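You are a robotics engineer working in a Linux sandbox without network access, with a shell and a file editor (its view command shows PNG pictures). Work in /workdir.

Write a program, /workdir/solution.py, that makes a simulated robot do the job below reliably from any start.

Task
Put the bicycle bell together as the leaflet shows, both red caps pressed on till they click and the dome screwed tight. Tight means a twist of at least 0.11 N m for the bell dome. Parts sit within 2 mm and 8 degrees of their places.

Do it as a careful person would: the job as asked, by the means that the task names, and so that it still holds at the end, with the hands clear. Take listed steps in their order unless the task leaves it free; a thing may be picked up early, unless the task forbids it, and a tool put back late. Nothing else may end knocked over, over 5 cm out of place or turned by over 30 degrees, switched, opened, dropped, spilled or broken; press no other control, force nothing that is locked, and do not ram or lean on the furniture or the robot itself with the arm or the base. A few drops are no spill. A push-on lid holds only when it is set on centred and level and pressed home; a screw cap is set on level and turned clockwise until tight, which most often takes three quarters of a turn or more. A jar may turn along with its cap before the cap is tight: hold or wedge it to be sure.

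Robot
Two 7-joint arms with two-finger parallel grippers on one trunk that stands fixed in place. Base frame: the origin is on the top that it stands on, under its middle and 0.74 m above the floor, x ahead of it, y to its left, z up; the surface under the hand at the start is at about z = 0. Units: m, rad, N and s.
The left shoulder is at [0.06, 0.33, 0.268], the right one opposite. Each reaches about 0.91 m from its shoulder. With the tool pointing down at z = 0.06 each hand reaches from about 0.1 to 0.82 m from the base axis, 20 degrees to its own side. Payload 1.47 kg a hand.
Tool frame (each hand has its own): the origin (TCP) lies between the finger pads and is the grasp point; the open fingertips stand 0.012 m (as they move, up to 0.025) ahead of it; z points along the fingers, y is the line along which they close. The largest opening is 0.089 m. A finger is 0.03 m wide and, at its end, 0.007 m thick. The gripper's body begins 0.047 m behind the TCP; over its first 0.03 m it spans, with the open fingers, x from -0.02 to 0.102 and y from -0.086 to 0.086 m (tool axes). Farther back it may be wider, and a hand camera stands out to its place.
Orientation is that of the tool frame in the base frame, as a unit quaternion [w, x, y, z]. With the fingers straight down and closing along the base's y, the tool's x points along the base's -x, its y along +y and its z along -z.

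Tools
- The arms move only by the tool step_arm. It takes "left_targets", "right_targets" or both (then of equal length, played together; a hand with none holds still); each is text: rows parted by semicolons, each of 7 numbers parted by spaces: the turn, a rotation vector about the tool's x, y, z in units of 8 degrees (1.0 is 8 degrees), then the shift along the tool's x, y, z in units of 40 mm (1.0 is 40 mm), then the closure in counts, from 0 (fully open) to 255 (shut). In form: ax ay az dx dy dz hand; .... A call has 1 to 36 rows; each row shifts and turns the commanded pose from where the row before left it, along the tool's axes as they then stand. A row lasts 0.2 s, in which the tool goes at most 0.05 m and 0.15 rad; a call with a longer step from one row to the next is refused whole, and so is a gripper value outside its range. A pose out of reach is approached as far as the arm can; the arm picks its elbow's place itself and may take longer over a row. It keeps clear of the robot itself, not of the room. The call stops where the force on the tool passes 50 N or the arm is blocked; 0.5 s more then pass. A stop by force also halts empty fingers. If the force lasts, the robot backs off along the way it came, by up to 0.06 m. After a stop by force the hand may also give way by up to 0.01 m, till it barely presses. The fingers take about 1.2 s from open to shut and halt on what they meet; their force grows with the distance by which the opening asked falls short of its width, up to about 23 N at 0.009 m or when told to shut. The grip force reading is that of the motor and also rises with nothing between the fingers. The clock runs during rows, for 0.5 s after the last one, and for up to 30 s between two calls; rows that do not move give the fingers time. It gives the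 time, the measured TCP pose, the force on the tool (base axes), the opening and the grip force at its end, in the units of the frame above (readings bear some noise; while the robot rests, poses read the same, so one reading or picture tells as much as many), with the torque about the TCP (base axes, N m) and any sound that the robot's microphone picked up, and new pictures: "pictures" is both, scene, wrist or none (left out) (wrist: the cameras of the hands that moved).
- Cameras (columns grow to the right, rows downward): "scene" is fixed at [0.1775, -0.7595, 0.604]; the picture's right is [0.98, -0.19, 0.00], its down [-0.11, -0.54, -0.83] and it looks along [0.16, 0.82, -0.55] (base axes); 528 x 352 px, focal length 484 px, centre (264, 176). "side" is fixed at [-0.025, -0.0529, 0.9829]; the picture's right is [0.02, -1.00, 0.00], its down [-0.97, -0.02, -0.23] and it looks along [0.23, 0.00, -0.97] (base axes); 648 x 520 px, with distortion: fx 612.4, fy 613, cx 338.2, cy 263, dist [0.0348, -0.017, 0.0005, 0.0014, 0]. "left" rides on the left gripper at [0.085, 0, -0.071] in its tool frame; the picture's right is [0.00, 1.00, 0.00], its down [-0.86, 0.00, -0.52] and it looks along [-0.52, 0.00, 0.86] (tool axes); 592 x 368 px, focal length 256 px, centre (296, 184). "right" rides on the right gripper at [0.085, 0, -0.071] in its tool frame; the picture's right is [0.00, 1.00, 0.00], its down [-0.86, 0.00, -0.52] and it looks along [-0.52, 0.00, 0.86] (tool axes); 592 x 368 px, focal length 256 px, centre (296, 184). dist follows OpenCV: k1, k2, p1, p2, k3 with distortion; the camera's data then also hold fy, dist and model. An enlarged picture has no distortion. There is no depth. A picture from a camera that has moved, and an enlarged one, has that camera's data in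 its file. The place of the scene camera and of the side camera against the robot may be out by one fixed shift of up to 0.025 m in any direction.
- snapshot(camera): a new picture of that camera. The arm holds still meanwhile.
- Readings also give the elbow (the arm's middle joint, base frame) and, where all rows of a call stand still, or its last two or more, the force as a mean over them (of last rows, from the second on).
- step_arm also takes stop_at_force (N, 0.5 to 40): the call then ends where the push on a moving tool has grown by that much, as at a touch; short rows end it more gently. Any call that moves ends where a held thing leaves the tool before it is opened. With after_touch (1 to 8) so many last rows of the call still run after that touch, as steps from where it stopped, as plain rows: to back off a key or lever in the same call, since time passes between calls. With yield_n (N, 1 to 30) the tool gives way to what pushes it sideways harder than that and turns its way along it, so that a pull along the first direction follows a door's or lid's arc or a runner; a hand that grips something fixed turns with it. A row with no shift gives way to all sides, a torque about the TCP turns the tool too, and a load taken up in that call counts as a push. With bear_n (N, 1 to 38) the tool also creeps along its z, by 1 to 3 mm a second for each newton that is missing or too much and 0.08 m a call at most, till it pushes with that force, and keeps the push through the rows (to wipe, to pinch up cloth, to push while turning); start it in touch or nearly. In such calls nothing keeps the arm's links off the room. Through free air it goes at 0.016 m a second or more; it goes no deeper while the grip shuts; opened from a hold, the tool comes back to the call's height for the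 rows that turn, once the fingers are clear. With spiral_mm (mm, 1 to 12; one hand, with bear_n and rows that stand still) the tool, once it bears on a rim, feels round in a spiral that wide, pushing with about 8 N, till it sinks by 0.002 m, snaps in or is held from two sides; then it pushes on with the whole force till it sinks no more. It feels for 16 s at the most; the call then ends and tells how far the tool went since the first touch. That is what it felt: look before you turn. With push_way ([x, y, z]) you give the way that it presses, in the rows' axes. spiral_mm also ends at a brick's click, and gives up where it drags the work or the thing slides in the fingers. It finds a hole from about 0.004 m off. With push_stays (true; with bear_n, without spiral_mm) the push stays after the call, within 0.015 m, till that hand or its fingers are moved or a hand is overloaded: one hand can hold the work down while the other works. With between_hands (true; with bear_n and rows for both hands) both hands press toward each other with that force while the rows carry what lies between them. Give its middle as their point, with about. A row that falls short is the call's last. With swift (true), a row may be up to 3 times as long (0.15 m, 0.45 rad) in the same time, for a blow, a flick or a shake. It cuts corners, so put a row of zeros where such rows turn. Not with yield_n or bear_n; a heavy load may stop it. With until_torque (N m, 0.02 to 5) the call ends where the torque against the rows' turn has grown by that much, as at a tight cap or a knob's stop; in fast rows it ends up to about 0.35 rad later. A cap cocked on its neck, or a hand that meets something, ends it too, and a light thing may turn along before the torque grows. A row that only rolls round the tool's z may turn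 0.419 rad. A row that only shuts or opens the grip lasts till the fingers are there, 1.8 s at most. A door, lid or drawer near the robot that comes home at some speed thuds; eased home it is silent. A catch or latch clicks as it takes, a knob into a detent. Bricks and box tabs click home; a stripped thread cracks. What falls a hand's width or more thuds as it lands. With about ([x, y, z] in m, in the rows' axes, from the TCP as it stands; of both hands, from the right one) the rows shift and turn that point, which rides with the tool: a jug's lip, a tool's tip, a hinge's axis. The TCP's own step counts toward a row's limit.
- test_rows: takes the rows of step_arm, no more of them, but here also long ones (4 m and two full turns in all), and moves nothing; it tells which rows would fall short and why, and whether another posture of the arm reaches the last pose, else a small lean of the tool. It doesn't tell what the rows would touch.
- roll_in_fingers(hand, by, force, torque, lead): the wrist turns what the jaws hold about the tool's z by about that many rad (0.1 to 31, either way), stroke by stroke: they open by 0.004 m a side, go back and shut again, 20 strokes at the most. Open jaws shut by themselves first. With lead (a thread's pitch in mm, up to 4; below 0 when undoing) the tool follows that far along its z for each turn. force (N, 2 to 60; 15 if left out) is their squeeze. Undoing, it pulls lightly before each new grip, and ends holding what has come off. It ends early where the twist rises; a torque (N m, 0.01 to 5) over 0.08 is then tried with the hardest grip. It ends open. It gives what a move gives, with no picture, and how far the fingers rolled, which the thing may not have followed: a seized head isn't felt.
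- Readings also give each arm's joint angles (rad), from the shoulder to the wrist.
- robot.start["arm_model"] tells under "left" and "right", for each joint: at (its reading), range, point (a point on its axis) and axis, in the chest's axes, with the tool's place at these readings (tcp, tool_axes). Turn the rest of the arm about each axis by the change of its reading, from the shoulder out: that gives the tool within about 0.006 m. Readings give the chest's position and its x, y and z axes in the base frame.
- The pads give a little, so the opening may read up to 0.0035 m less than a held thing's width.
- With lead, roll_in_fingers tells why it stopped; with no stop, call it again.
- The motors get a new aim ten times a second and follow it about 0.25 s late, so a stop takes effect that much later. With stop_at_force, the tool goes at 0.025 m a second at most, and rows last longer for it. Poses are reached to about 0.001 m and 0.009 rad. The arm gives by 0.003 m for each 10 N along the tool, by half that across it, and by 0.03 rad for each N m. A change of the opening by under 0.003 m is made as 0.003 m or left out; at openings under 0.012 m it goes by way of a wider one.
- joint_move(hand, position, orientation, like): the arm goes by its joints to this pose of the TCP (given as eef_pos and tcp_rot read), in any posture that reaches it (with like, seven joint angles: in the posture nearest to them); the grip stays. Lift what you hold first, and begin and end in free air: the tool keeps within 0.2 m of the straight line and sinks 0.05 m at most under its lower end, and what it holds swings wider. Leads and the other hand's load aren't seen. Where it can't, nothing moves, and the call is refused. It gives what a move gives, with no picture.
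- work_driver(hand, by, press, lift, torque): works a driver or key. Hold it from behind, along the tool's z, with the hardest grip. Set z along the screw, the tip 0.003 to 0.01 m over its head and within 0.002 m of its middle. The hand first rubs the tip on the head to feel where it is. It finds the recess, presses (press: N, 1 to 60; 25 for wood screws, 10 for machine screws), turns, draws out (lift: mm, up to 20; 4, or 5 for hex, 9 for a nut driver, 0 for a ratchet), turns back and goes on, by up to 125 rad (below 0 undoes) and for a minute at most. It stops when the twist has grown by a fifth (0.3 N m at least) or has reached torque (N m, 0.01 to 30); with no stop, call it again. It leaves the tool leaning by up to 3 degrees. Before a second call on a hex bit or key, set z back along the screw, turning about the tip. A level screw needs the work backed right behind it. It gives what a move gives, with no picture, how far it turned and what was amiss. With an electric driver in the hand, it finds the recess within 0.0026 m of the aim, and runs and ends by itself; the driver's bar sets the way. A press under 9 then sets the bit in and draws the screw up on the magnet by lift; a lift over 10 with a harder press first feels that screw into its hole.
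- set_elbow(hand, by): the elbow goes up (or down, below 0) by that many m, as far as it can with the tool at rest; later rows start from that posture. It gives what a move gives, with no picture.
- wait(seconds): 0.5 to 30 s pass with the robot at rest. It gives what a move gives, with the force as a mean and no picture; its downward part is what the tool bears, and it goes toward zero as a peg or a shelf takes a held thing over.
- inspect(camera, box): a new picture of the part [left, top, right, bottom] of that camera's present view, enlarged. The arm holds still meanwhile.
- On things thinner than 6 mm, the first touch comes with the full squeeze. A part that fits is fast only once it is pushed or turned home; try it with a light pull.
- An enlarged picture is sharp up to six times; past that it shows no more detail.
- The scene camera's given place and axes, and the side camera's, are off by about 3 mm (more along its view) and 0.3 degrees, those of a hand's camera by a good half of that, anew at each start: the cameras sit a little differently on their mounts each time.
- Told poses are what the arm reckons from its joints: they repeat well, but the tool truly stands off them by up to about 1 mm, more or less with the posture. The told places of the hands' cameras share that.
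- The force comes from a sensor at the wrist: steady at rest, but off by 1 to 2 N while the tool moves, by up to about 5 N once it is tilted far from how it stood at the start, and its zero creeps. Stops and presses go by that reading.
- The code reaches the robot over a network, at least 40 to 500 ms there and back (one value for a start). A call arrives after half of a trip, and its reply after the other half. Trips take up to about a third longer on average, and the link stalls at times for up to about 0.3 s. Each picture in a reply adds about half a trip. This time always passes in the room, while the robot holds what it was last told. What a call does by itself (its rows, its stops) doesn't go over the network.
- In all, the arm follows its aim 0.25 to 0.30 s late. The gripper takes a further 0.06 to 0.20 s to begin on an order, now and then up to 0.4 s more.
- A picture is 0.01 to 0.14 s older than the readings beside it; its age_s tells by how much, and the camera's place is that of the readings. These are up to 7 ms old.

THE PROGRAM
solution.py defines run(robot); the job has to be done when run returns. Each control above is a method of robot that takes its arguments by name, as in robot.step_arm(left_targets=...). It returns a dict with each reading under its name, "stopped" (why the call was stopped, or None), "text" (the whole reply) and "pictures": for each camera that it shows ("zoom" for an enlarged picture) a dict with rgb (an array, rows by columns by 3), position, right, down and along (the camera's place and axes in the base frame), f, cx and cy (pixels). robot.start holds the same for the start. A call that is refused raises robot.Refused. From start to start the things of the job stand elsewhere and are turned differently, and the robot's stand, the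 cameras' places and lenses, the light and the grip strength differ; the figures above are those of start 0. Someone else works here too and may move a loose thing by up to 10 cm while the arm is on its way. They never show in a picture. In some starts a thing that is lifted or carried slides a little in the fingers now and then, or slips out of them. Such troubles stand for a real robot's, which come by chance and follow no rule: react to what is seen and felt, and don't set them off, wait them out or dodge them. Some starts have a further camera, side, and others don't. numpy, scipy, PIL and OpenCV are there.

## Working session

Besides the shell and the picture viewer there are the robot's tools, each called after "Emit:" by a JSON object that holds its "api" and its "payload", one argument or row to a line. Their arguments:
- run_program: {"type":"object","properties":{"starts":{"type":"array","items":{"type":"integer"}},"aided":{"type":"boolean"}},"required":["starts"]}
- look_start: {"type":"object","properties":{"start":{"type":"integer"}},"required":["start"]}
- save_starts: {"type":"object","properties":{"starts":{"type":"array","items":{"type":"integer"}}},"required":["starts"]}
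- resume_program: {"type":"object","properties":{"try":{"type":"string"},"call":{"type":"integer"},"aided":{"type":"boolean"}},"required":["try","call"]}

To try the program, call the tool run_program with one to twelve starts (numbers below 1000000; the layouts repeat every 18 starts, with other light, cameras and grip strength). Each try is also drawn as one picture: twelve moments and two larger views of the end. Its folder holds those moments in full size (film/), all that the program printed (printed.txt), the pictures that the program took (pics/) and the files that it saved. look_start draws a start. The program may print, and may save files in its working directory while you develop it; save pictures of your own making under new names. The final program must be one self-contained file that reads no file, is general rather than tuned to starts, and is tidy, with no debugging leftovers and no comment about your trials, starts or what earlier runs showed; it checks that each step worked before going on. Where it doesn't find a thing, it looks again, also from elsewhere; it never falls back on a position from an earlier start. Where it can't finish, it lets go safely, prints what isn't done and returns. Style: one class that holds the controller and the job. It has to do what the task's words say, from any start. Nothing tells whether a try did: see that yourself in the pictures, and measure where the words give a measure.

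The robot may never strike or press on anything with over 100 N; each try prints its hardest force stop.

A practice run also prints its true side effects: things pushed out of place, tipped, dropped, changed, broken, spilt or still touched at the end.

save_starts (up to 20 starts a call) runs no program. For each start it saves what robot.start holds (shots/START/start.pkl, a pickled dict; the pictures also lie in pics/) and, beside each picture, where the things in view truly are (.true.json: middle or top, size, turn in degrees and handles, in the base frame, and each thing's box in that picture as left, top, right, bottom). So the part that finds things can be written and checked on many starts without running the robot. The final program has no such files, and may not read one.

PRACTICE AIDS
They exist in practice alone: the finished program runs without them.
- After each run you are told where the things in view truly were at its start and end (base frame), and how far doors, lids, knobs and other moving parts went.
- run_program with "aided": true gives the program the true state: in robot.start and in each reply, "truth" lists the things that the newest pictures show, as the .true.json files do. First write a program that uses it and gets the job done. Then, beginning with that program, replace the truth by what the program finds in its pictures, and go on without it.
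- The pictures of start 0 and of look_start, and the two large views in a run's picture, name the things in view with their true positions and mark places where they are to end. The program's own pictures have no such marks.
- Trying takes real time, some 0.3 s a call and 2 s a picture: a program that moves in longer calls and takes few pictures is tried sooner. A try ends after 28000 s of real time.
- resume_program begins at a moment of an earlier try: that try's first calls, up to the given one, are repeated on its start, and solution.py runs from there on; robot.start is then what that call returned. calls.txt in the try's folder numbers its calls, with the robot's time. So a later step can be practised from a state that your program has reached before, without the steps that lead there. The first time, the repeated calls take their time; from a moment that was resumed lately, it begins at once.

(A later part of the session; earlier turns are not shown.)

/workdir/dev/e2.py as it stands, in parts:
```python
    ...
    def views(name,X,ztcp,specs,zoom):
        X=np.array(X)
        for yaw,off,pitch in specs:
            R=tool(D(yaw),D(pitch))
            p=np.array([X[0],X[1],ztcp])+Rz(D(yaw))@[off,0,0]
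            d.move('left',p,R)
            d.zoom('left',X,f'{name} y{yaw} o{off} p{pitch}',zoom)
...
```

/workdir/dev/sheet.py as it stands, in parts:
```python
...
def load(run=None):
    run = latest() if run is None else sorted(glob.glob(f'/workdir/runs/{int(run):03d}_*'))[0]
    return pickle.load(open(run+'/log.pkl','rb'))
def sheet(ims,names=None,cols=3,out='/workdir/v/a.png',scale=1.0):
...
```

View /workdir/v/a.png

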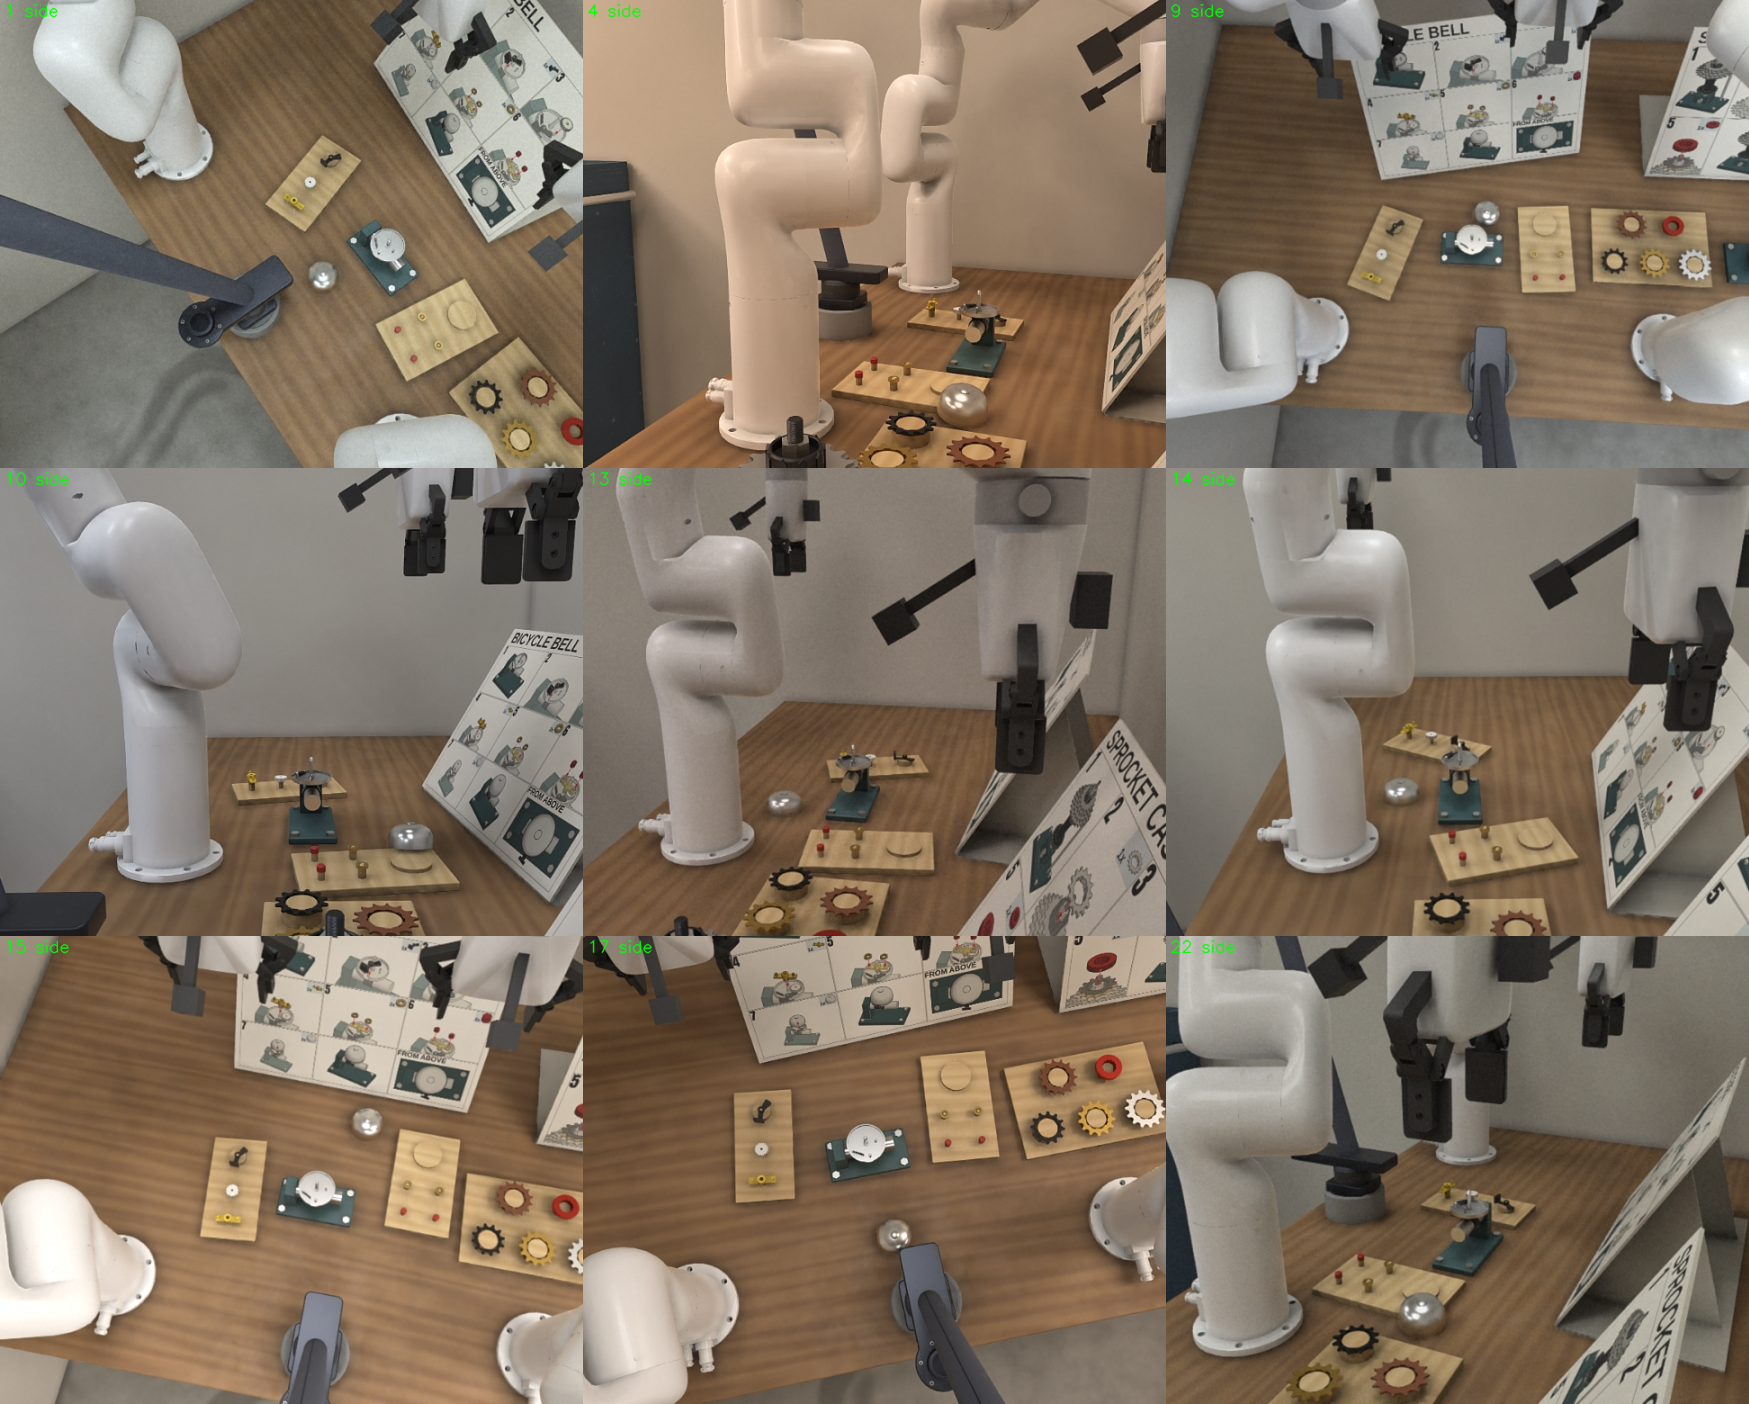

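```bash
mkdir -p /workdir/src; cd /workdir/src; cat > a_geo.py <<'E'
"""Puts the bicycle bell together: lever, gear, rotor, two rings, two caps and the dome.

Lengths are in mm and angles in degrees; a pose is a 4 x 4 matrix. Things are found by colour in
the hand cameras' pictures and then measured by fitting the edges of their shapes.
"""
import cv2
import numpy as np
from scipy.spatial.transform import Rotation

# ---------------------------------------------------------------------------------- poses


def pose(at=(0, 0, 0), turn=(0, 0, 0)):
    """The pose with this origin and this rotation vector."""
    matrix = np.eye(4)
    matrix[:3, :3] = Rotation.from_rotvec(np.array(turn, float), degrees=True).as_matrix()
    matrix[:3, 3] = at
    return matrix


def shift(x=0.0, y=0.0, z=0.0):
    return pose((x, y, z))


def spin(angle):
    return pose(turn=(0, 0, angle))


def inverse(matrix):
    return np.linalg.inv(matrix)


def carry(matrix, points):
    return np.asarray(points, float) @ matrix[:3, :3].T + matrix[:3, 3]


def turn_of(matrix):
    return Rotation.from_matrix(matrix[:3, :3]).as_rotvec(degrees=True)


def yaw_of(matrix):
    return np.degrees(np.arctan2(matrix[1, 0], matrix[0, 0]))


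def tilt_of(matrix):
    return np.degrees(np.arccos(np.clip(matrix[2, 2], -1, 1)))


def wrap(angle, period=360):
    return (angle + period / 2) % period - period / 2


def hand_pose(at, facing, pitch=0.0):
    """Fingers down, with the hand's camera on the side that `facing` points to."""
    return pose(at, (0, 0, facing)) @ pose(turn=(180, 0, 0)) @ pose(turn=(0, pitch, 0))


# ---------------------------------------------------------------------------------- shapes
# A shape is a list of pieces. A piece may have "edges" (rows of point and tangent), "planes"
# that bound it and hide what lies behind, and a "cone" or "hull" whose outline depends on the eye.


def line(a, b, pitch=0.8):
    a, b = np.array(a, float), np.array(b, float)
    length = np.linalg.norm(b - a)
    count = max(2, round(length / pitch))
    along = (np.arange(count)[:, None] + 0.5) / count
    return np.hstack([a + along * (b - a), np.tile((b - a) / length, (count, 1))])


def circle(radius, z, at=(0, 0)):
    count = int(np.clip(8 * radius, 12, 100))
    angle = (np.arange(count) + 0.5) * 2 * np.pi / count
    c, s = np.cos(angle), np.sin(angle)
    return np.stack([at[0] + radius * c, at[1] + radius * s, z + 0 * c, -s, c, 0 * c], 1)


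def marks(*edges):
    return {"edges": np.vstack(edges)}


def rod(radius, z0, z1, show="", at=(0, 0), top=None):
    """An upright cylinder or cone; `show` picks its t(op), b(ottom) and s(ide) edges."""
    top = radius if top is None else top
    taper = (radius - top) / (z1 - z0)
    angle = np.linspace(0, 2 * np.pi, 24, endpoint=False)
    normals = np.stack([np.cos(angle), np.sin(angle), taper + 0 * angle], 1)
    sides = np.column_stack([normals, normals @ [*at, z0] + 0.99 * radius])
    rims = [circle(r, z, at) for r, z, key in ((top, z1, "t"), (radius, z0, "b")) if key in show]
    piece = {"planes": np.vstack([sides, [0, 0, 1, z1], [0, 0, -1, -z0]])}
    if rims:
        piece["edges"] = np.vstack(rims)
    if "s" in show:
        piece["cone"] = (np.array(at, float), radius, top, z0, z1)
    return piece


def slab(corners, z0, z1, show="", pitch=0.8):
    """An upright prism on a convex, anticlockwise outline."""
    planes, edges = [[0, 0, 1, z1], [0, 0, -1, -z0]], []
    for a, b in zip(corners, [*corners[1:], corners[0]]):
        normal = np.array([b[1] - a[1], a[0] - b[0]]) / np.hypot(b[0] - a[0], b[1] - a[1])
        planes.append([*normal, 0, normal @ a])
        ends = {"t": ((*a, z1), (*b, z1)), "b": ((*a, z0), (*b, z0)), "s": ((*a, z0), (*a, z1))}
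        edges += [line(*ends[key], pitch) for key in show]
    return {"planes": np.array(planes), **(marks(*edges) if edges else {})}


def box(x0, x1, y0, y1):
    return [(x0, y0), (x1, y0), (x1, y1), (x0, y1)]


def turned(corners, angle):
    return [tuple(carry(spin(angle), (x, y, 0))[:2]) for x, y in corners]


def outline(shape, eye):
    """All edges of a shape as seen from `eye`, both in the shape's own frame."""
    edges = [piece["edges"] for piece in shape if "edges" in piece]
    for piece in shape:
        if "cone" in piece:
            at, r0, r1, z0, z1 = piece["cone"]
            x, y, z = eye - [*at, z0]
            spread = np.arccos(np.clip((r0 - (r0 - r1) / (z1 - z0) * z) / np.hypot(x, y), -1, 1))
            for angle in np.arctan2(y, x) + np.array([spread, -spread]):
                way = np.array([np.cos(angle), np.sin(angle)])
                edges.append(line([*(at + r0 * way), z0], [*(at + r1 * way), z1]))
        if "hull" in piece:
            ahead = -eye / np.linalg.norm(eye)
            rays = piece["hull"] - eye
            flat = rays @ np.linalg.svd([ahead])[2][1:].T / (rays @ ahead)[:, None]
            rim = piece["hull"][cv2.convexHull(np.float32(1000 * flat), returnPoints=False)[:, 0]]
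            tangents = np.roll(rim, -1, 0) - np.roll(rim, 1, 0)
            edges.append(np.hstack([rim, tangents / np.linalg.norm(tangents, axis=1)[:, None]]))
    return np.vstack(edges)


def hidden(shape, points, eye):
    """Which points the shape hides from `eye`, all in the shape's own frame."""
    covered = np.zeros(len(points), bool)
    for planes in (piece["planes"] for piece in shape if "planes" in piece):
        rate = (eye - points) @ planes[:, :3].T
        reach = (planes[:, 3] - 0.06 - points @ planes[:, :3].T) / np.where(rate == 0, 1e-9, rate)
        covered |= np.where(rate < 0, reach, 0).max(1) < np.where(rate >= 0, reach, 1).min(1)
    return covered


def tip_reach(width):
    """How far the fingertips stand ahead of the TCP at this opening."""
    return np.sqrt(55 ** 2 - (width / 2 - 9) ** 2) - 30


FINGER_AXES = np.array([[0, 1, 0, 0], [0, 0, 1, 0], [1, 0, 0, 0], [0, 0, 0, 1.0]])


def fingers(width, margin=0.0):
    """Both fingers; FINGER_AXES is this shape's pose in the tool frame."""
    tip, shape = tip_reach(width) + margin, []

    def plate(end, length, half, radius):
        angles = np.radians([0, 45, 90])
        near = [(end - radius + radius * np.sin(a), radius - half - radius * np.cos(a)) for a in angles]
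        return [(end - length, -half), *near, *[(x, -y) for x, y in near[::-1]], (end - length, half)]

    for side in (1, -1):
        face, joint, back, strip = (side * (width / 2 + d) for d in (-margin, 1.9, 7 + margin, 12.5))
        shape += [slab(plate(tip, 38.4, 16 + margin, 2.6), *sorted((joint, back)), "tb", 1.5),
                  slab(plate(tip, 37, 14.7 + margin, 2.4), *sorted((face, joint)), "b" if side > 0 else "t", 1.5),
                  slab(plate(tip - 8, 42, 7, 6.6), *sorted((back, strip))),
                  slab(box(tip - 70, tip - 44, -16, 16), *sorted((joint, joint + side * 28)))]
    return shape


# The stand's origin is the foot of the centre post; the notch for the lever faces its -x.
LEVER_PIN, GEAR_PIN, PEGS = (-20, -2), (0, -14), ((0, 15.5), (0, -15.5))
STAND = [
    rod(28, -1, 0, "b"), marks(circle(28, 4), circle(26.2, 4)),
    rod(4, 0, 3, "ts"), rod(2.5, 3, 29, "s"), rod(2.5, 29, 30, "t", top=1.6),
    rod(2, 0, 8.2, "s", LEVER_PIN), rod(2, 8.2, 9, "t", LEVER_PIN, 1.2),
    rod(1.55, 0, 8.9, "s", GEAR_PIN), rod(1.55, 8.9, 9.6, "t", GEAR_PIN, 0.77),
    slab(box(-15.8, 15.8, 32.8, 49.6), -63, -7.3, "t", 2), slab(box(-12, 12, -45, 32), -32, -6),
    slab(box(-31.6, 31.6, -61.4, 61.4), -72, -63, "t", 4),
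    *[slab([(x + u, y + v) for a in range(0, 360, 60) for u, v in turned([(5.94, 0)], a)], -63, -57.8, "t", 2)
      for x in (-22.9, 22.9) for y in (-52.8, 52.8)]]

# A part's origin is the top of its bore, the dome's the middle of its rim.
LEVER = [rod(4.8, -7, 0, "ts"), marks(circle(2.85, 0)),
         slab(box(-20.1, -16.5, -7.7, 7.7), -6.2, 6.1, "tbs"), slab(box(-16.5, -4, -3.55, 3.55), -7, -4.7, "tb"),
         slab(turned([(3, -3.1), (18.74, -6.1), (19.3, 0), (18.74, 6.1), (3, 3.1)], -31.35), -7, -4.44, "tb")]
GEAR = [rod(8.6, -5, 0), marks(circle(1.8, 0)),
        *[slab(turned([(8.55, -1.03), (10.3, -0.58), (10.3, 0.58), (8.55, 1.03)], a), -5, 0) for a in range(0, 360, 18)],
        marks(*[line((*p, 0), (*q, 0), 0.9) for a in range(0, 360, 18)
                for tooth in [turned([(8.55, -1.03), (10.3, -0.58), (10.3, 0.58), (8.55, 1.03), (8.45, 1.66)], a)]
                for p, q in zip(tooth, tooth[1:])])]
ROTOR = [rod(6, -9, 0, "ts"), marks(circle(3.24, 0)), rod(4, -16.5, -9),
         slab(box(-4.95, 4.95, -20.4, 20.4), -8, -5.5, "tb"),
         *[piece for peg in PEGS for piece in (rod(2.5, -5.5, -2.5, "t", peg), rod(1.6, -2.5, 0.9, "s", peg),
                                               rod(1.6, 0.9, 1.5, "t", peg, 1.0))]]
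RING = [rod(7, -3, 0, "tbs"), marks(circle(3.83, 0))]
CAP = [rod(5, -7, -1, "tbs"), rod(5, -1, 0, "t", top=4)]
DOME_PROFILE = [(29, 0), (29, 4), (28.8, 8), (28.3, 11), (27.5, 14), (26.4, 16.5), (25, 19), (23.3, 21.2),
                (21.2, 23.2), (18.5, 25), (15, 26.6), (11, 27.8), (6.25, 28.6)]
DOME = [{"hull": np.vstack([circle(r, z)[:, :3] for r, z in DOME_PROFILE])},
        marks(circle(6.25, 30), circle(6.25, 30)), rod(6.25, 28.6, 30, "b"),
        *[rod(r0 - 0.3, z0, z1, top=r1 - 0.3) for (r0, z0), (r1, z1) in zip(DOME_PROFILE[::2], DOME_PROFILE[2::2])]]

E
cat > b_vis.py <<'E'
# ---------------------------------------------------------------------------------- fitting
# A view holds a picture ("rgb", and smoothed as "soft"), its lens ("f", "centre"), the poses of
# the "camera" and the "tool", and the "screens": (shape, pose) pairs that stand in the way.


def project(view, points):
    local = carry(inverse(view["camera"]), points)
    return view["centre"] + view["f"] * local[..., :2] / local[..., 2:]


def ground(view, pixels, z):
    """Where the rays through these pixels meet the level plane at height z."""
    flat = (np.asarray(pixels, float) - view["centre"]) / view["f"]
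    rays = np.concatenate([flat, np.ones_like(flat[..., :1])], -1) @ view["camera"][:3, :3].T
    eye = view["camera"][:3, 3]
    return eye + rays * (z - eye[2]) / np.minimum(rays[..., 2:], -1e-3)


def trace(view, shape, where, whole=False):
    """The shape's visible edge points, with their pixels and their normals in the picture."""
    eye = view["camera"][:3, 3]
    edges = outline(shape, carry(inverse(where), eye))
    points = carry(where, edges[:, :3])
    pixels = project(view, points)
    tangents = project(view, carry(where, edges[:, :3] + 0.1 * edges[:, 3:])) - pixels
    normals = tangents[:, ::-1] * [-1, 1] / (np.linalg.norm(tangents, axis=1)[:, None] + 1e-9)
    seen = whole | ((pixels > 4) & (pixels < np.array(view["rgb"].shape[1::-1]) - 4)).all(1)
    for screen, at in [(shape, where), *view["screens"]]:
        seen &= ~hidden(screen, carry(inverse(at), points), carry(inverse(at), eye))
    return points[seen], pixels[seen], normals[seen]


def nearest_edges(view, pixels, normals, span):
    """How far along each normal the nearest clear edge lies, and its contrast."""
    steps = np.arange(-span - 1, span + 1.01, 0.5)
    spots = pixels[:, None] + steps[:, None] * normals[:, None] - 0.5
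    across = normals[:, None, ::-1] * [-1, 1]
    profile = sum(cv2.remap(view["soft"], np.float32(spots + side * across), None, cv2.INTER_LINEAR,
                            borderMode=cv2.BORDER_REPLICATE) for side in (-1.5, 0, 1.5)) / 3
    slope = np.linalg.norm(profile[:, 2:] - profile[:, :-2], axis=2)
    peak = (slope[:, 1:-1] >= slope[:, :-2]) & (slope[:, 1:-1] >= slope[:, 2:])
    merit = np.minimum(slope[:, 1:-1], 0.5) * peak * np.exp(-0.5 * (steps[2:-2] / (0.6 * span)) ** 2)
    rows, best = np.arange(len(pixels)), merit.argmax(1)
    before, top, after = (slope[rows, best + k] for k in range(3))
    offsets = steps[best + 2] + 0.25 * (before - after) / np.minimum(before - 2 * top + after, -1e-6)
    return offsets, np.where(merit.max(1) > 0, top, 0)


def fit(views, shape, guess, slack, start=None, spans=(8, 6, 4, 3, 2.5, 2.5)):
    """Refines a pose against the edges in all views. `slack` is how far it may be from `guess`,
    along and about its own axes. Returns it with the share of its edges that every view shows."""
    where, share = guess if start is None else start, 0.0
    stiffness = np.diag(1 / np.array(slack, float) ** 2)
    for span in spans:
        rates, offsets, weights, share = [], [], [], 1.0
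        for view in views:
            points, pixels, normals = trace(view, view.get("shape", shape), where)
            if len(points) < 10:
                return where, 0.0
            offset, contrast = nearest_edges(view, pixels, normals, span)
            local = carry(inverse(view["camera"]), points)
            pull = np.column_stack([normals, -(normals * local[:, :2]).sum(1) / local[:, 2]])
            pull = (pull * view["f"] / local[:, 2:]) @ view["camera"][:3, :3].T @ where[:3, :3]
            rates.append(np.hstack([pull, np.radians(np.cross(carry(inverse(where), points), pull))]))
            offsets.append(offset * (contrast > 0))
            weights.append(np.clip(contrast / 0.4 - 0.2, 0, 1) * min(4, 150 / len(points)))
            share = min(share, np.mean((contrast > 0.16) & (np.abs(offset) < 1.3)))
        rates, offsets, weights = np.vstack(rates), np.concatenate(offsets), np.concatenate(weights)
        gap = inverse(where) @ guess
        gap, step = np.r_[gap[:3, 3], turn_of(gap)], np.zeros(6)
        for _ in range(5):
            trust = weights / (1 + ((offsets - rates @ step) / (span / 3.5)) ** 2)
            step = np.linalg.solve(rates.T * trust @ rates + stiffness, rates.T * trust @ offsets + stiffness @ gap)
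        where = where @ pose(step[:3], step[3:])
    return where, share


def search(view, shape, guesses, radius, keep=3):
    """Slides each guess over the picture, by up to `radius`, and returns the best placings."""
    small = cv2.resize(view["soft"], None, fx=0.5, fy=0.5, interpolation=cv2.INTER_AREA)
    gx, gy = (cv2.Sobel(small, cv2.CV_32F, *order) / 8 for order in ((1, 0), (0, 1)))
    power = (gx * gx + gy * gy).sum(2) + 0.06
    field = np.dstack([(gx * gx - gy * gy).sum(2) / power, 2 * (gx * gy).sum(2) / power])
    field = cv2.GaussianBlur(field, (0, 0), 0.8)
    found = []
    for guess in guesses:
        points, pixels, normals = trace(view, shape, guess, whole=True)
        if len(points) < 10:
            continue
        depth = carry(inverse(view["camera"]), points)[:, 2].mean()
        reach = int(radius * view["f"] / depth / 2) + 1
        size = 2 * reach + 1
        padded = np.pad(field, ((size, size), (size, size), (0, 0)))
        score = np.zeros((size, size), np.float32)
        for (u, v), (nx, ny) in zip((pixels // 2).astype(int) + reach + 1, normals):
            if 0 <= u <= padded.shape[1] - size and 0 <= v <= padded.shape[0] - size:
                score += padded[v:v + size, u:u + size] @ np.float32([nx * nx - ny * ny, 2 * nx * ny])
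        v, u = np.unravel_index(score.argmax(), score.shape)
        move = view["camera"][:3, :3] @ [u - reach, v - reach, 0] * 2 * depth / view["f"]
        found.append((score.max() / len(points), shift(*move) @ guess))
    return [where for _, where in sorted(found, key=lambda entry: -entry[0])[:keep]]


E
cat > c_arm.py <<'E'
# ---------------------------------------------------------------------------------- the job
HANDS = ("left", "right")
OPEN = 88.9


class BellAssembly:
    """Controller of both arms and their cameras, and the job itself."""

    def __init__(self, robot):
        self.robot, self.state = robot, robot.start
        self.hand = "left"
        self.aim = {hand: self.tool(hand) for hand in HANDS}
        self.closure = dict.fromkeys(HANDS, 0)
        self.shoulder = {hand: 1000 * np.array(robot.start["arm_model"][hand]["point"][0][:2]) for hand in HANDS}
        self.told_mount = {hand: inverse(self.tool(hand)) @ self.told_camera(robot.start["pictures"][hand])
                           for hand in HANDS}
        self.mount = dict(self.told_mount)

    # ------------------------------------------------------------------------------ readings

    def tool(self, hand=None):
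        w, x, y, z = self.state[f"{hand or self.hand}_tcp_rot"]
        return pose(1000 * np.array(self.state[f"{hand or self.hand}_eef_pos"]),
                    Rotation.from_quat([x, y, z, w]).as_rotvec(degrees=True))

    def width(self):
        return 1000 * self.state[f"{self.hand}_grip_width"]

    def force(self):
        return np.array(self.state[f"{self.hand}_force"])

    @staticmethod
    def told_camera(picture):
        axes = Rotation.from_matrix(np.array([picture[key] for key in ("right", "down", "along")]).T)
        return pose(1000 * np.array(picture["position"]), axes.as_rotvec(degrees=True))

    def look(self, at=None, size=None):
        """A view through the working hand's camera, enlarged to show `size` mm around `at`."""
        whole = self.robot.start["pictures"][self.hand]
        if at is None:
            picture = self.robot.snapshot(camera=self.hand)["pictures"][self.hand]
        else:
            frame = np.array(whole["rgb"].shape[1::-1])
            x, y, depth = carry(inverse(self.tool() @ self.mount[self.hand]), at)
            half = frame / 2 * np.clip(size * whole["f"] / depth / frame[1], 1 / 6, 1)
            middle = np.clip([whole["cx"], whole["cy"]] + whole["f"] * np.array([x, y]) / depth, half, frame - half)
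            window = [round(v) for v in (*(middle - half), *(middle + half))]
            picture = self.robot.inspect(camera=self.hand, box=window)["pictures"]["zoom"]
        tool = self.told_camera(picture) @ inverse(self.told_mount[self.hand])
        rgb = np.asarray(picture["rgb"])
        return {"rgb": rgb, "soft": cv2.GaussianBlur(np.sqrt(np.float32(rgb) + 4), (0, 0), 1),
                "f": picture["f"], "centre": np.array([picture["cx"], picture["cy"]]),
                "camera": tool @ self.mount[self.hand], "tool": tool,
                "screens": [(fingers(self.width(), 0.3), tool @ FINGER_AXES)]}

    # ------------------------------------------------------------------------------ motion

    def rows(self, goal, pace, closure):
        """Rows that lead from the commanded pose straight to the goal, `pace` mm at a time."""
        way = inverse(self.aim[self.hand]) @ goal
        turn = turn_of(way)
        count = int(max(1, np.ceil(np.linalg.norm(way[:3, 3]) / pace), np.ceil(np.linalg.norm(turn) / 8)))
        steps = [carry(pose(turn=-turn * k / count), way[:3, 3] / count) for k in range(count)]
        return [" ".join(f"{v:.5f}" for v in (*(turn / count / 8), *(step / 40))) + f" {closure}" for step in steps]

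    def move(self, goal=None, pace=30, width=None, rest=0, **options):
        """Moves the working hand straight to the goal; tells whether it got there unhindered."""
        hand = self.hand
        goal = self.aim[hand] if goal is None else goal
        if width is not None:
            self.closure[hand] = int(np.clip(round(255 * (1 - width / OPEN)), 0, 255))
        rows = self.rows(goal, pace, self.closure[hand]) + [f"0 0 0 0 0 0 {self.closure[hand]}"] * rest
        for first in range(0, len(rows), 36):
            self.state = self.robot.step_arm(**{f"{hand}_targets": "; ".join(rows[first:first + 36])}, **options)
            if self.state["stopped"]:
                break
        arrived = not self.state["stopped"] and np.linalg.norm((self.tool() - goal)[:3, 3]) < 4
        self.aim[hand] = goal if arrived else self.tool()
        return arrived

    def in_reach(self, goal):
        rows = "; ".join(self.rows(goal, 1000, self.closure[self.hand]))
        return "fall short" not in self.robot.test_rows(**{f"{self.hand}_targets": rows})["text"]

    def stance(self, hand, goal):
        """The goal's distance and bearing from the shoulder, and the hand's twist against the arm."""
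        x, y = goal[:2, 3] - self.shoulder[hand]
        bearing = np.degrees(np.arctan2(y, x))
        return np.hypot(x, y), bearing, wrap(yaw_of(goal) - bearing)

    def swing(self, goal, flipped=False):
        """Moves by the joints, into the posture that has the elbow over the line to the goal."""
        _, bearing, twist = self.stance(self.hand, goal)
        sense = 1 if self.hand == "left" else -1
        like = [-sense * bearing, -10, 0, 130, 0, 50, sense * twist]
        if flipped:
            like[4:] = [165, -30, sense * wrap(twist + 180)]
        x, y, z, w = Rotation.from_matrix(goal[:3, :3]).as_quat()
        try:
            self.state = self.robot.joint_move(hand=self.hand, position=(goal[:3, 3] / 1000).tolist(),
                                               orientation=[float(v) for v in (w, x, y, z)],
                                               like=np.radians(like).tolist())
        except self.robot.Refused as refusal:
            print(refusal)
            return False
        arrived = not self.state["stopped"] and np.linalg.norm((self.tool() - goal)[:3, 3]) < 4
        self.aim[self.hand] = goal if arrived else self.tool()
        return arrived

E
cat > /workdir/dev/x1.py <<'E'
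import pickle
def run(robot):
    b=BellAssembly(robot);log=[]
    def keep(v,name):
        d={k:v[k] for k in('rgb','f','centre','camera','tool')};d.update(name=name,hand=b.hand,w=b.width(),mount=b.mount[b.hand]);log.append(d)
    def q(): return np.degrees(b.state[b.hand+'_joint angles']).round().astype(int).tolist()
    for h,y in(('right',-400),('left',330)):
        b.hand=h
        b.move(shift(z=max(0,400-b.tool()[2,3]))@b.tool())
        print(h,b.swing(hand_pose((330,y,480),0)),q(),end=' ')
    b.hand='left'
    print(b.swing(hand_pose((340,200,340),0,12)),q())
    keep(b.look(),'A')
    for w in (60,24):
        b.move(width=w)
        keep(b.look(carry(b.tool(),(0,0,8)),max(50,(w+30)/1.5)),f'fing{w}')
    b.move(width=OPEN)
    T=[t for t in robot.start['truth'] if t['name']=='sprocket board'] if isinstance(robot.start['truth'],list) else [t for t in robot.start['truth']['things'] if t['name']=='sprocket board']
    ys=T[0]['centre'][1]*1000+352 if T else 40
    print(b.swing(hand_pose((340,ys,300),0,12)),q())
    keep(b.look(),'B')
    for x,y in((230,170),(230,-150),(130,0),(350,0)):
        keep(b.look((x,ys+y,20),210),f'B{x},{y}')
    pickle.dump(log,open('log.pkl','wb'))
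E
cat > /workdir/dev/mk2.sh <<'E'
#!/bin/bash
cd /workdir; cat src/[a-y]_*.py "$@" > solution.py
E
chmod +x /workdir/dev/mk2.sh; /workdir/dev/mk2.sh dev/x1.py; cd /workdir; python3 -c "import solution"
```

```text
(no output)
```

Emit:
{"api": "run_program", "payload": {
  "starts": [18,31],
  "aided": true
}}

```text
start 18: the program ran to its end; ended at 19 s after 17 calls; force stops 0; side effects: none; picture: runs/010_start18/film.png
truly, at the start (base frame, m): thumb lever middle [0.3, 0.122, 0.027], turned -97.0 degrees; white gear middle [0.239, 0.132, 0.025], turned -97.0 degrees; yellow striker rotor middle [0.192, 0.138, 0.029], turned -97.0 degrees; brass striker ring middle [0.2, -0.179, 0.024], turned -95.0 degrees; brass striker ring middle [0.195, -0.231, 0.024], turned -95.0 degrees; red peg cap middle [0.154, -0.175, 0.024], turned -95.0 degrees; red peg cap middle [0.149, -0.227, 0.024], turned -95.0 degrees; bell dome middle [0.102, -0.016, 0.015], turned 172.0 degrees; bell leaflet middle [0.499, -0.132, 0.133], turned -88.0 degrees; gear board middle [0.251, 0.13, 0.014], turned -97.0 degrees; rusty sprocket middle [0.293, -0.372, 0.026], turned -90.0 degrees; black sprocket middle [0.217, -0.336, 0.026], turned -90.0 degrees; red knurled ring middle [0.293, -0.452, 0.026], turned -90.0 degrees; gold sprocket middle [0.217, -0.412, 0.026], turned -90.0 degrees; dome board middle [0.214, -0.207, 0.013], turned -95.0 degrees; sprocket board middle [0.255, -0.412, 0.014], turned -90.0 degrees
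truly, at the end (base frame, m): thumb lever middle [0.3, 0.122, 0.027], turned -97.0 degrees; white gear middle [0.239, 0.132, 0.025], turned -97.0 degrees; yellow striker rotor middle [0.192, 0.138, 0.029], turned -97.0 degrees; brass striker ring middle [0.2, -0.179, 0.024], turned -95.0 degrees; brass striker ring middle [0.195, -0.231, 0.024], turned -95.0 degrees; red peg cap middle [0.154, -0.175, 0.024], turned -95.0 degrees; red peg cap middle [0.149, -0.227, 0.024], turned -95.0 degrees; bell dome middle [0.102, -0.016, 0.015], turned 172.0 degrees; bell leaflet middle [0.499, -0.132, 0.133], turned -88.0 degrees; dome board middle [0.214, -0.207, 0.013], turned -95.0 degrees; gear board middle [0.251, 0.13, 0.014], turned -97.0 degrees; black sprocket middle [0.217, -0.336, 0.026], turned -90.0 degrees; rusty sprocket middle [0.293, -0.372, 0.026], turned -90.0 degrees
right True [-14, -30, 0, 102, 0, 108, -14] left True [0, -32, 0, 103, 0, 108, 0] True [26, -42, 2, 137, -4, 75, 28]
True [51, -5, 8, 113, -10, 66, 62]

start 31: the program ran to its end; ended at 22 s after 17 calls; force stops 0; side effects: none; picture: runs/010_start31/film.png
truly, at the start (base frame, m): thumb lever middle [0.292, 0.657, 0.027], turned -71.0 degrees; white gear middle [0.233, 0.639, 0.025], turned -71.0 degrees; yellow striker rotor middle [0.188, 0.624, 0.029], turned -71.0 degrees; brass striker ring middle [0.27, 0.359, 0.024], turned -84.0 degrees; brass striker ring middle [0.275, 0.308, 0.024], turned -84.0 degrees; red peg cap middle [0.224, 0.354, 0.024], turned -84.0 degrees; red peg cap middle [0.23, 0.303, 0.024], turned -84.0 degrees; bell dome middle [0.13, 0.456, 0.015], turned -179.0 degrees; cassette leaflet middle [0.504, -0.07, 0.133], turned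 -90.0 degrees; red knurled ring middle [0.293, 0.098, 0.026], turned -90.0 degrees; rusty sprocket middle [0.293, 0.178, 0.026], turned -90.0 degrees; new silver sprocket middle [0.217, 0.062, 0.026], turned -90.0 degrees; gold sprocket middle [0.217, 0.138, 0.026], turned -90.0 degrees; sprocket board middle [0.255, 0.138, 0.014], turned -90.0 degrees; black sprocket middle [0.217, 0.214, 0.026], turned -90.0 degrees; gear board middle [0.245, 0.643, 0.014], turned -71.0 degrees
truly, at the end (base frame, m): thumb lever middle [0.292, 0.657, 0.027], turned -71.0 degrees; white gear middle [0.233, 0.639, 0.025], turned -71.0 degrees; yellow striker rotor middle [0.188, 0.624, 0.029], turned -71.0 degrees; brass striker ring middle [0.27, 0.359, 0.024], turned -84.0 degrees; brass striker ring middle [0.275, 0.308, 0.024], turned -84.0 degrees; red peg cap middle [0.224, 0.354, 0.024], turned -84.0 degrees; red peg cap middle [0.23, 0.303, 0.024], turned -84.0 degrees; bell dome middle [0.13, 0.456, 0.015], turned -179.0 degrees; bell leaflet middle [0.534, 0.539, 0.133], turned -100.0 degrees; dome board middle [0.288, 0.335, 0.013], turned -84.0 degrees; gear board middle [0.245, 0.643, 0.014], turned -71.0 degrees; black sprocket middle [0.217, 0.214, 0.026], turned -90.0 degrees; rusty sprocket middle [0.293, 0.178, 0.026], turned -90.0 degrees
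right True [-14, -30, -1, 102, 0, 108, -14] left True [0, -31, 0, 103, 0, 108, 0] True [32, -43, -1, 137, -8, 75, 32]
True [-32, -40, -1, 142, 6, 68, -36]
```

```bash
cd /workdir/dev; cat > sh2.py <<'E'
import sys,pickle,glob
from sheet import sheet
def logs(run): return [(p.split('/')[-2],pickle.load(open(p,'rb'))) for p in sorted(glob.glob(f'/workdir/runs/{int(run):03d}_*/log.pkl'))]
E
python3 -c "
from sh2 import *
L=[d for n,l in logs(10) for d in l]
sheet([d['rgb'] for d in L],[d['name'] for d in L],cols=4,scale=0.8)"
```

```text
(no output)
```

View /workdir/v/a.png

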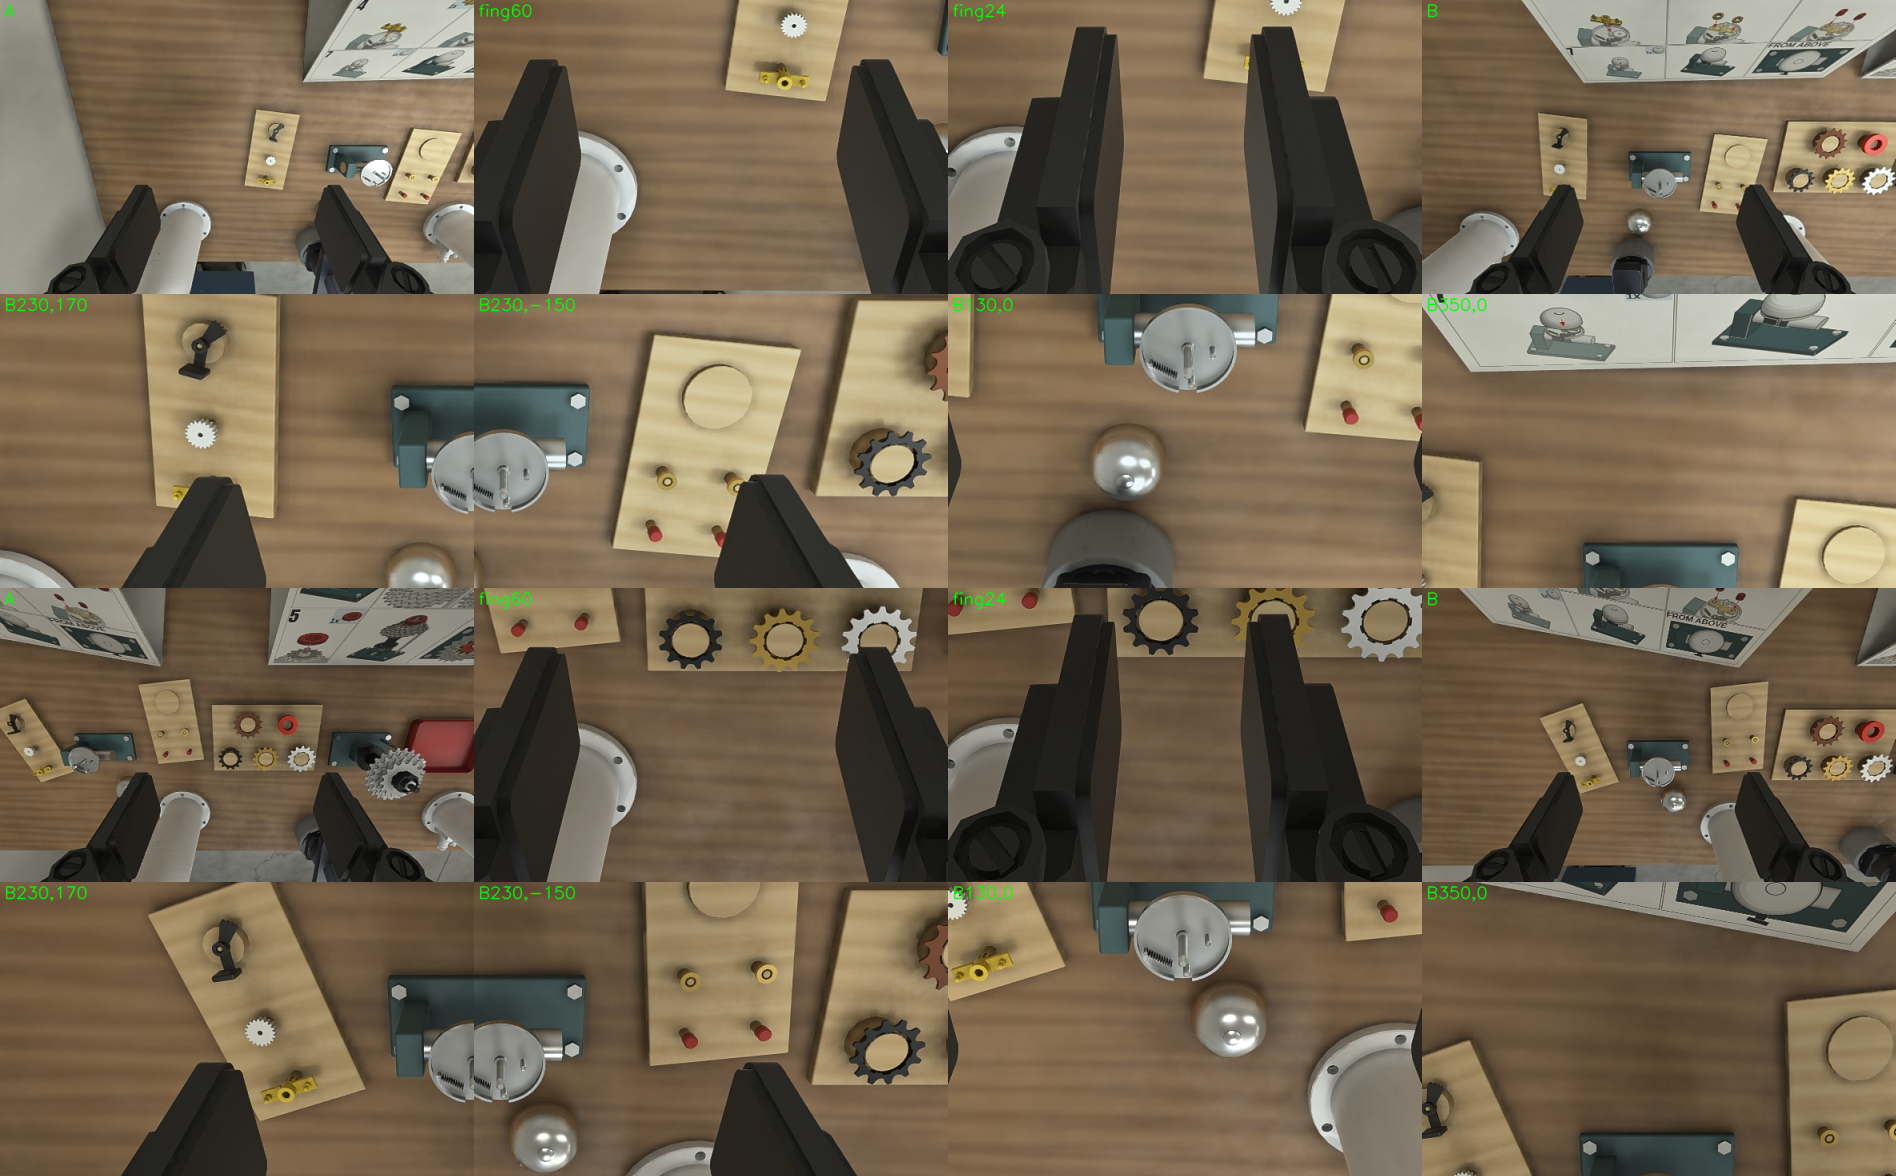

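```bash
cd /workdir; cat > dev/x2.py <<'E'
import pickle
def run(robot):
    b=BellAssembly(robot);log=[];TR={}
    def truth(r):
        T=r['truth'];T=T if isinstance(T,list) else T['things']
        for t in T: TR[t['name'],tuple(np.round(t['centre'],2))]=t
    truth(robot.start)
    def keep(v,name):
        d={k:v[k] for k in('rgb','f','centre','camera','tool')};d.update(name=name,hand=b.hand,w=b.width(),mount=b.mount[b.hand]);log.append(d)
    for h,y in(('right',-400),('left',330)):
        b.hand=h
        b.move(shift(z=max(0,400-b.tool()[2,3]))@b.tool())
        b.swing(hand_pose((330,y,480),0))
    b.hand='left'
    b.swing(hand_pose((340,200,340),0,12))
    for w in (60,24):
        b.move(width=w)
        keep(b.look(carry(b.tool(),(0,0,8)),max(50,(w+30)/1.5)),f'fing{w}')
    b.move(width=0)
    keep(b.look(),'A')
    truth(robot.snapshot(camera='left'))
    ys=[t for t in TR.values() if t['name']=='sprocket board']
    ys=ys[0]['centre'][1]*1000+352 if ys else 40
    keep(b.look((235,ys,50),200),'stand')
    for dy in(120,-120):
        b.swing(hand_pose((340,ys+dy,300),0,12))
        keep(b.look(),'B')
        truth(robot.snapshot(camera='left'))
        for t in list(TR.values()):
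            c=np.array(t['centre'])*1000
            if t['name'] in (('thumb lever','white gear','yellow striker rotor','bell dome') if dy>0 else ('brass striker ring','red peg cap','bell dome')):
                keep(b.look(c,110 if 'dome' in t['name'] else 60),t['name'])
    pickle.dump(log,open('log.pkl','wb'));pickle.dump(list(TR.values()),open('truth.pkl','wb'))
E
dev/mk2.sh dev/x2.py
```

```text
(no output)
```

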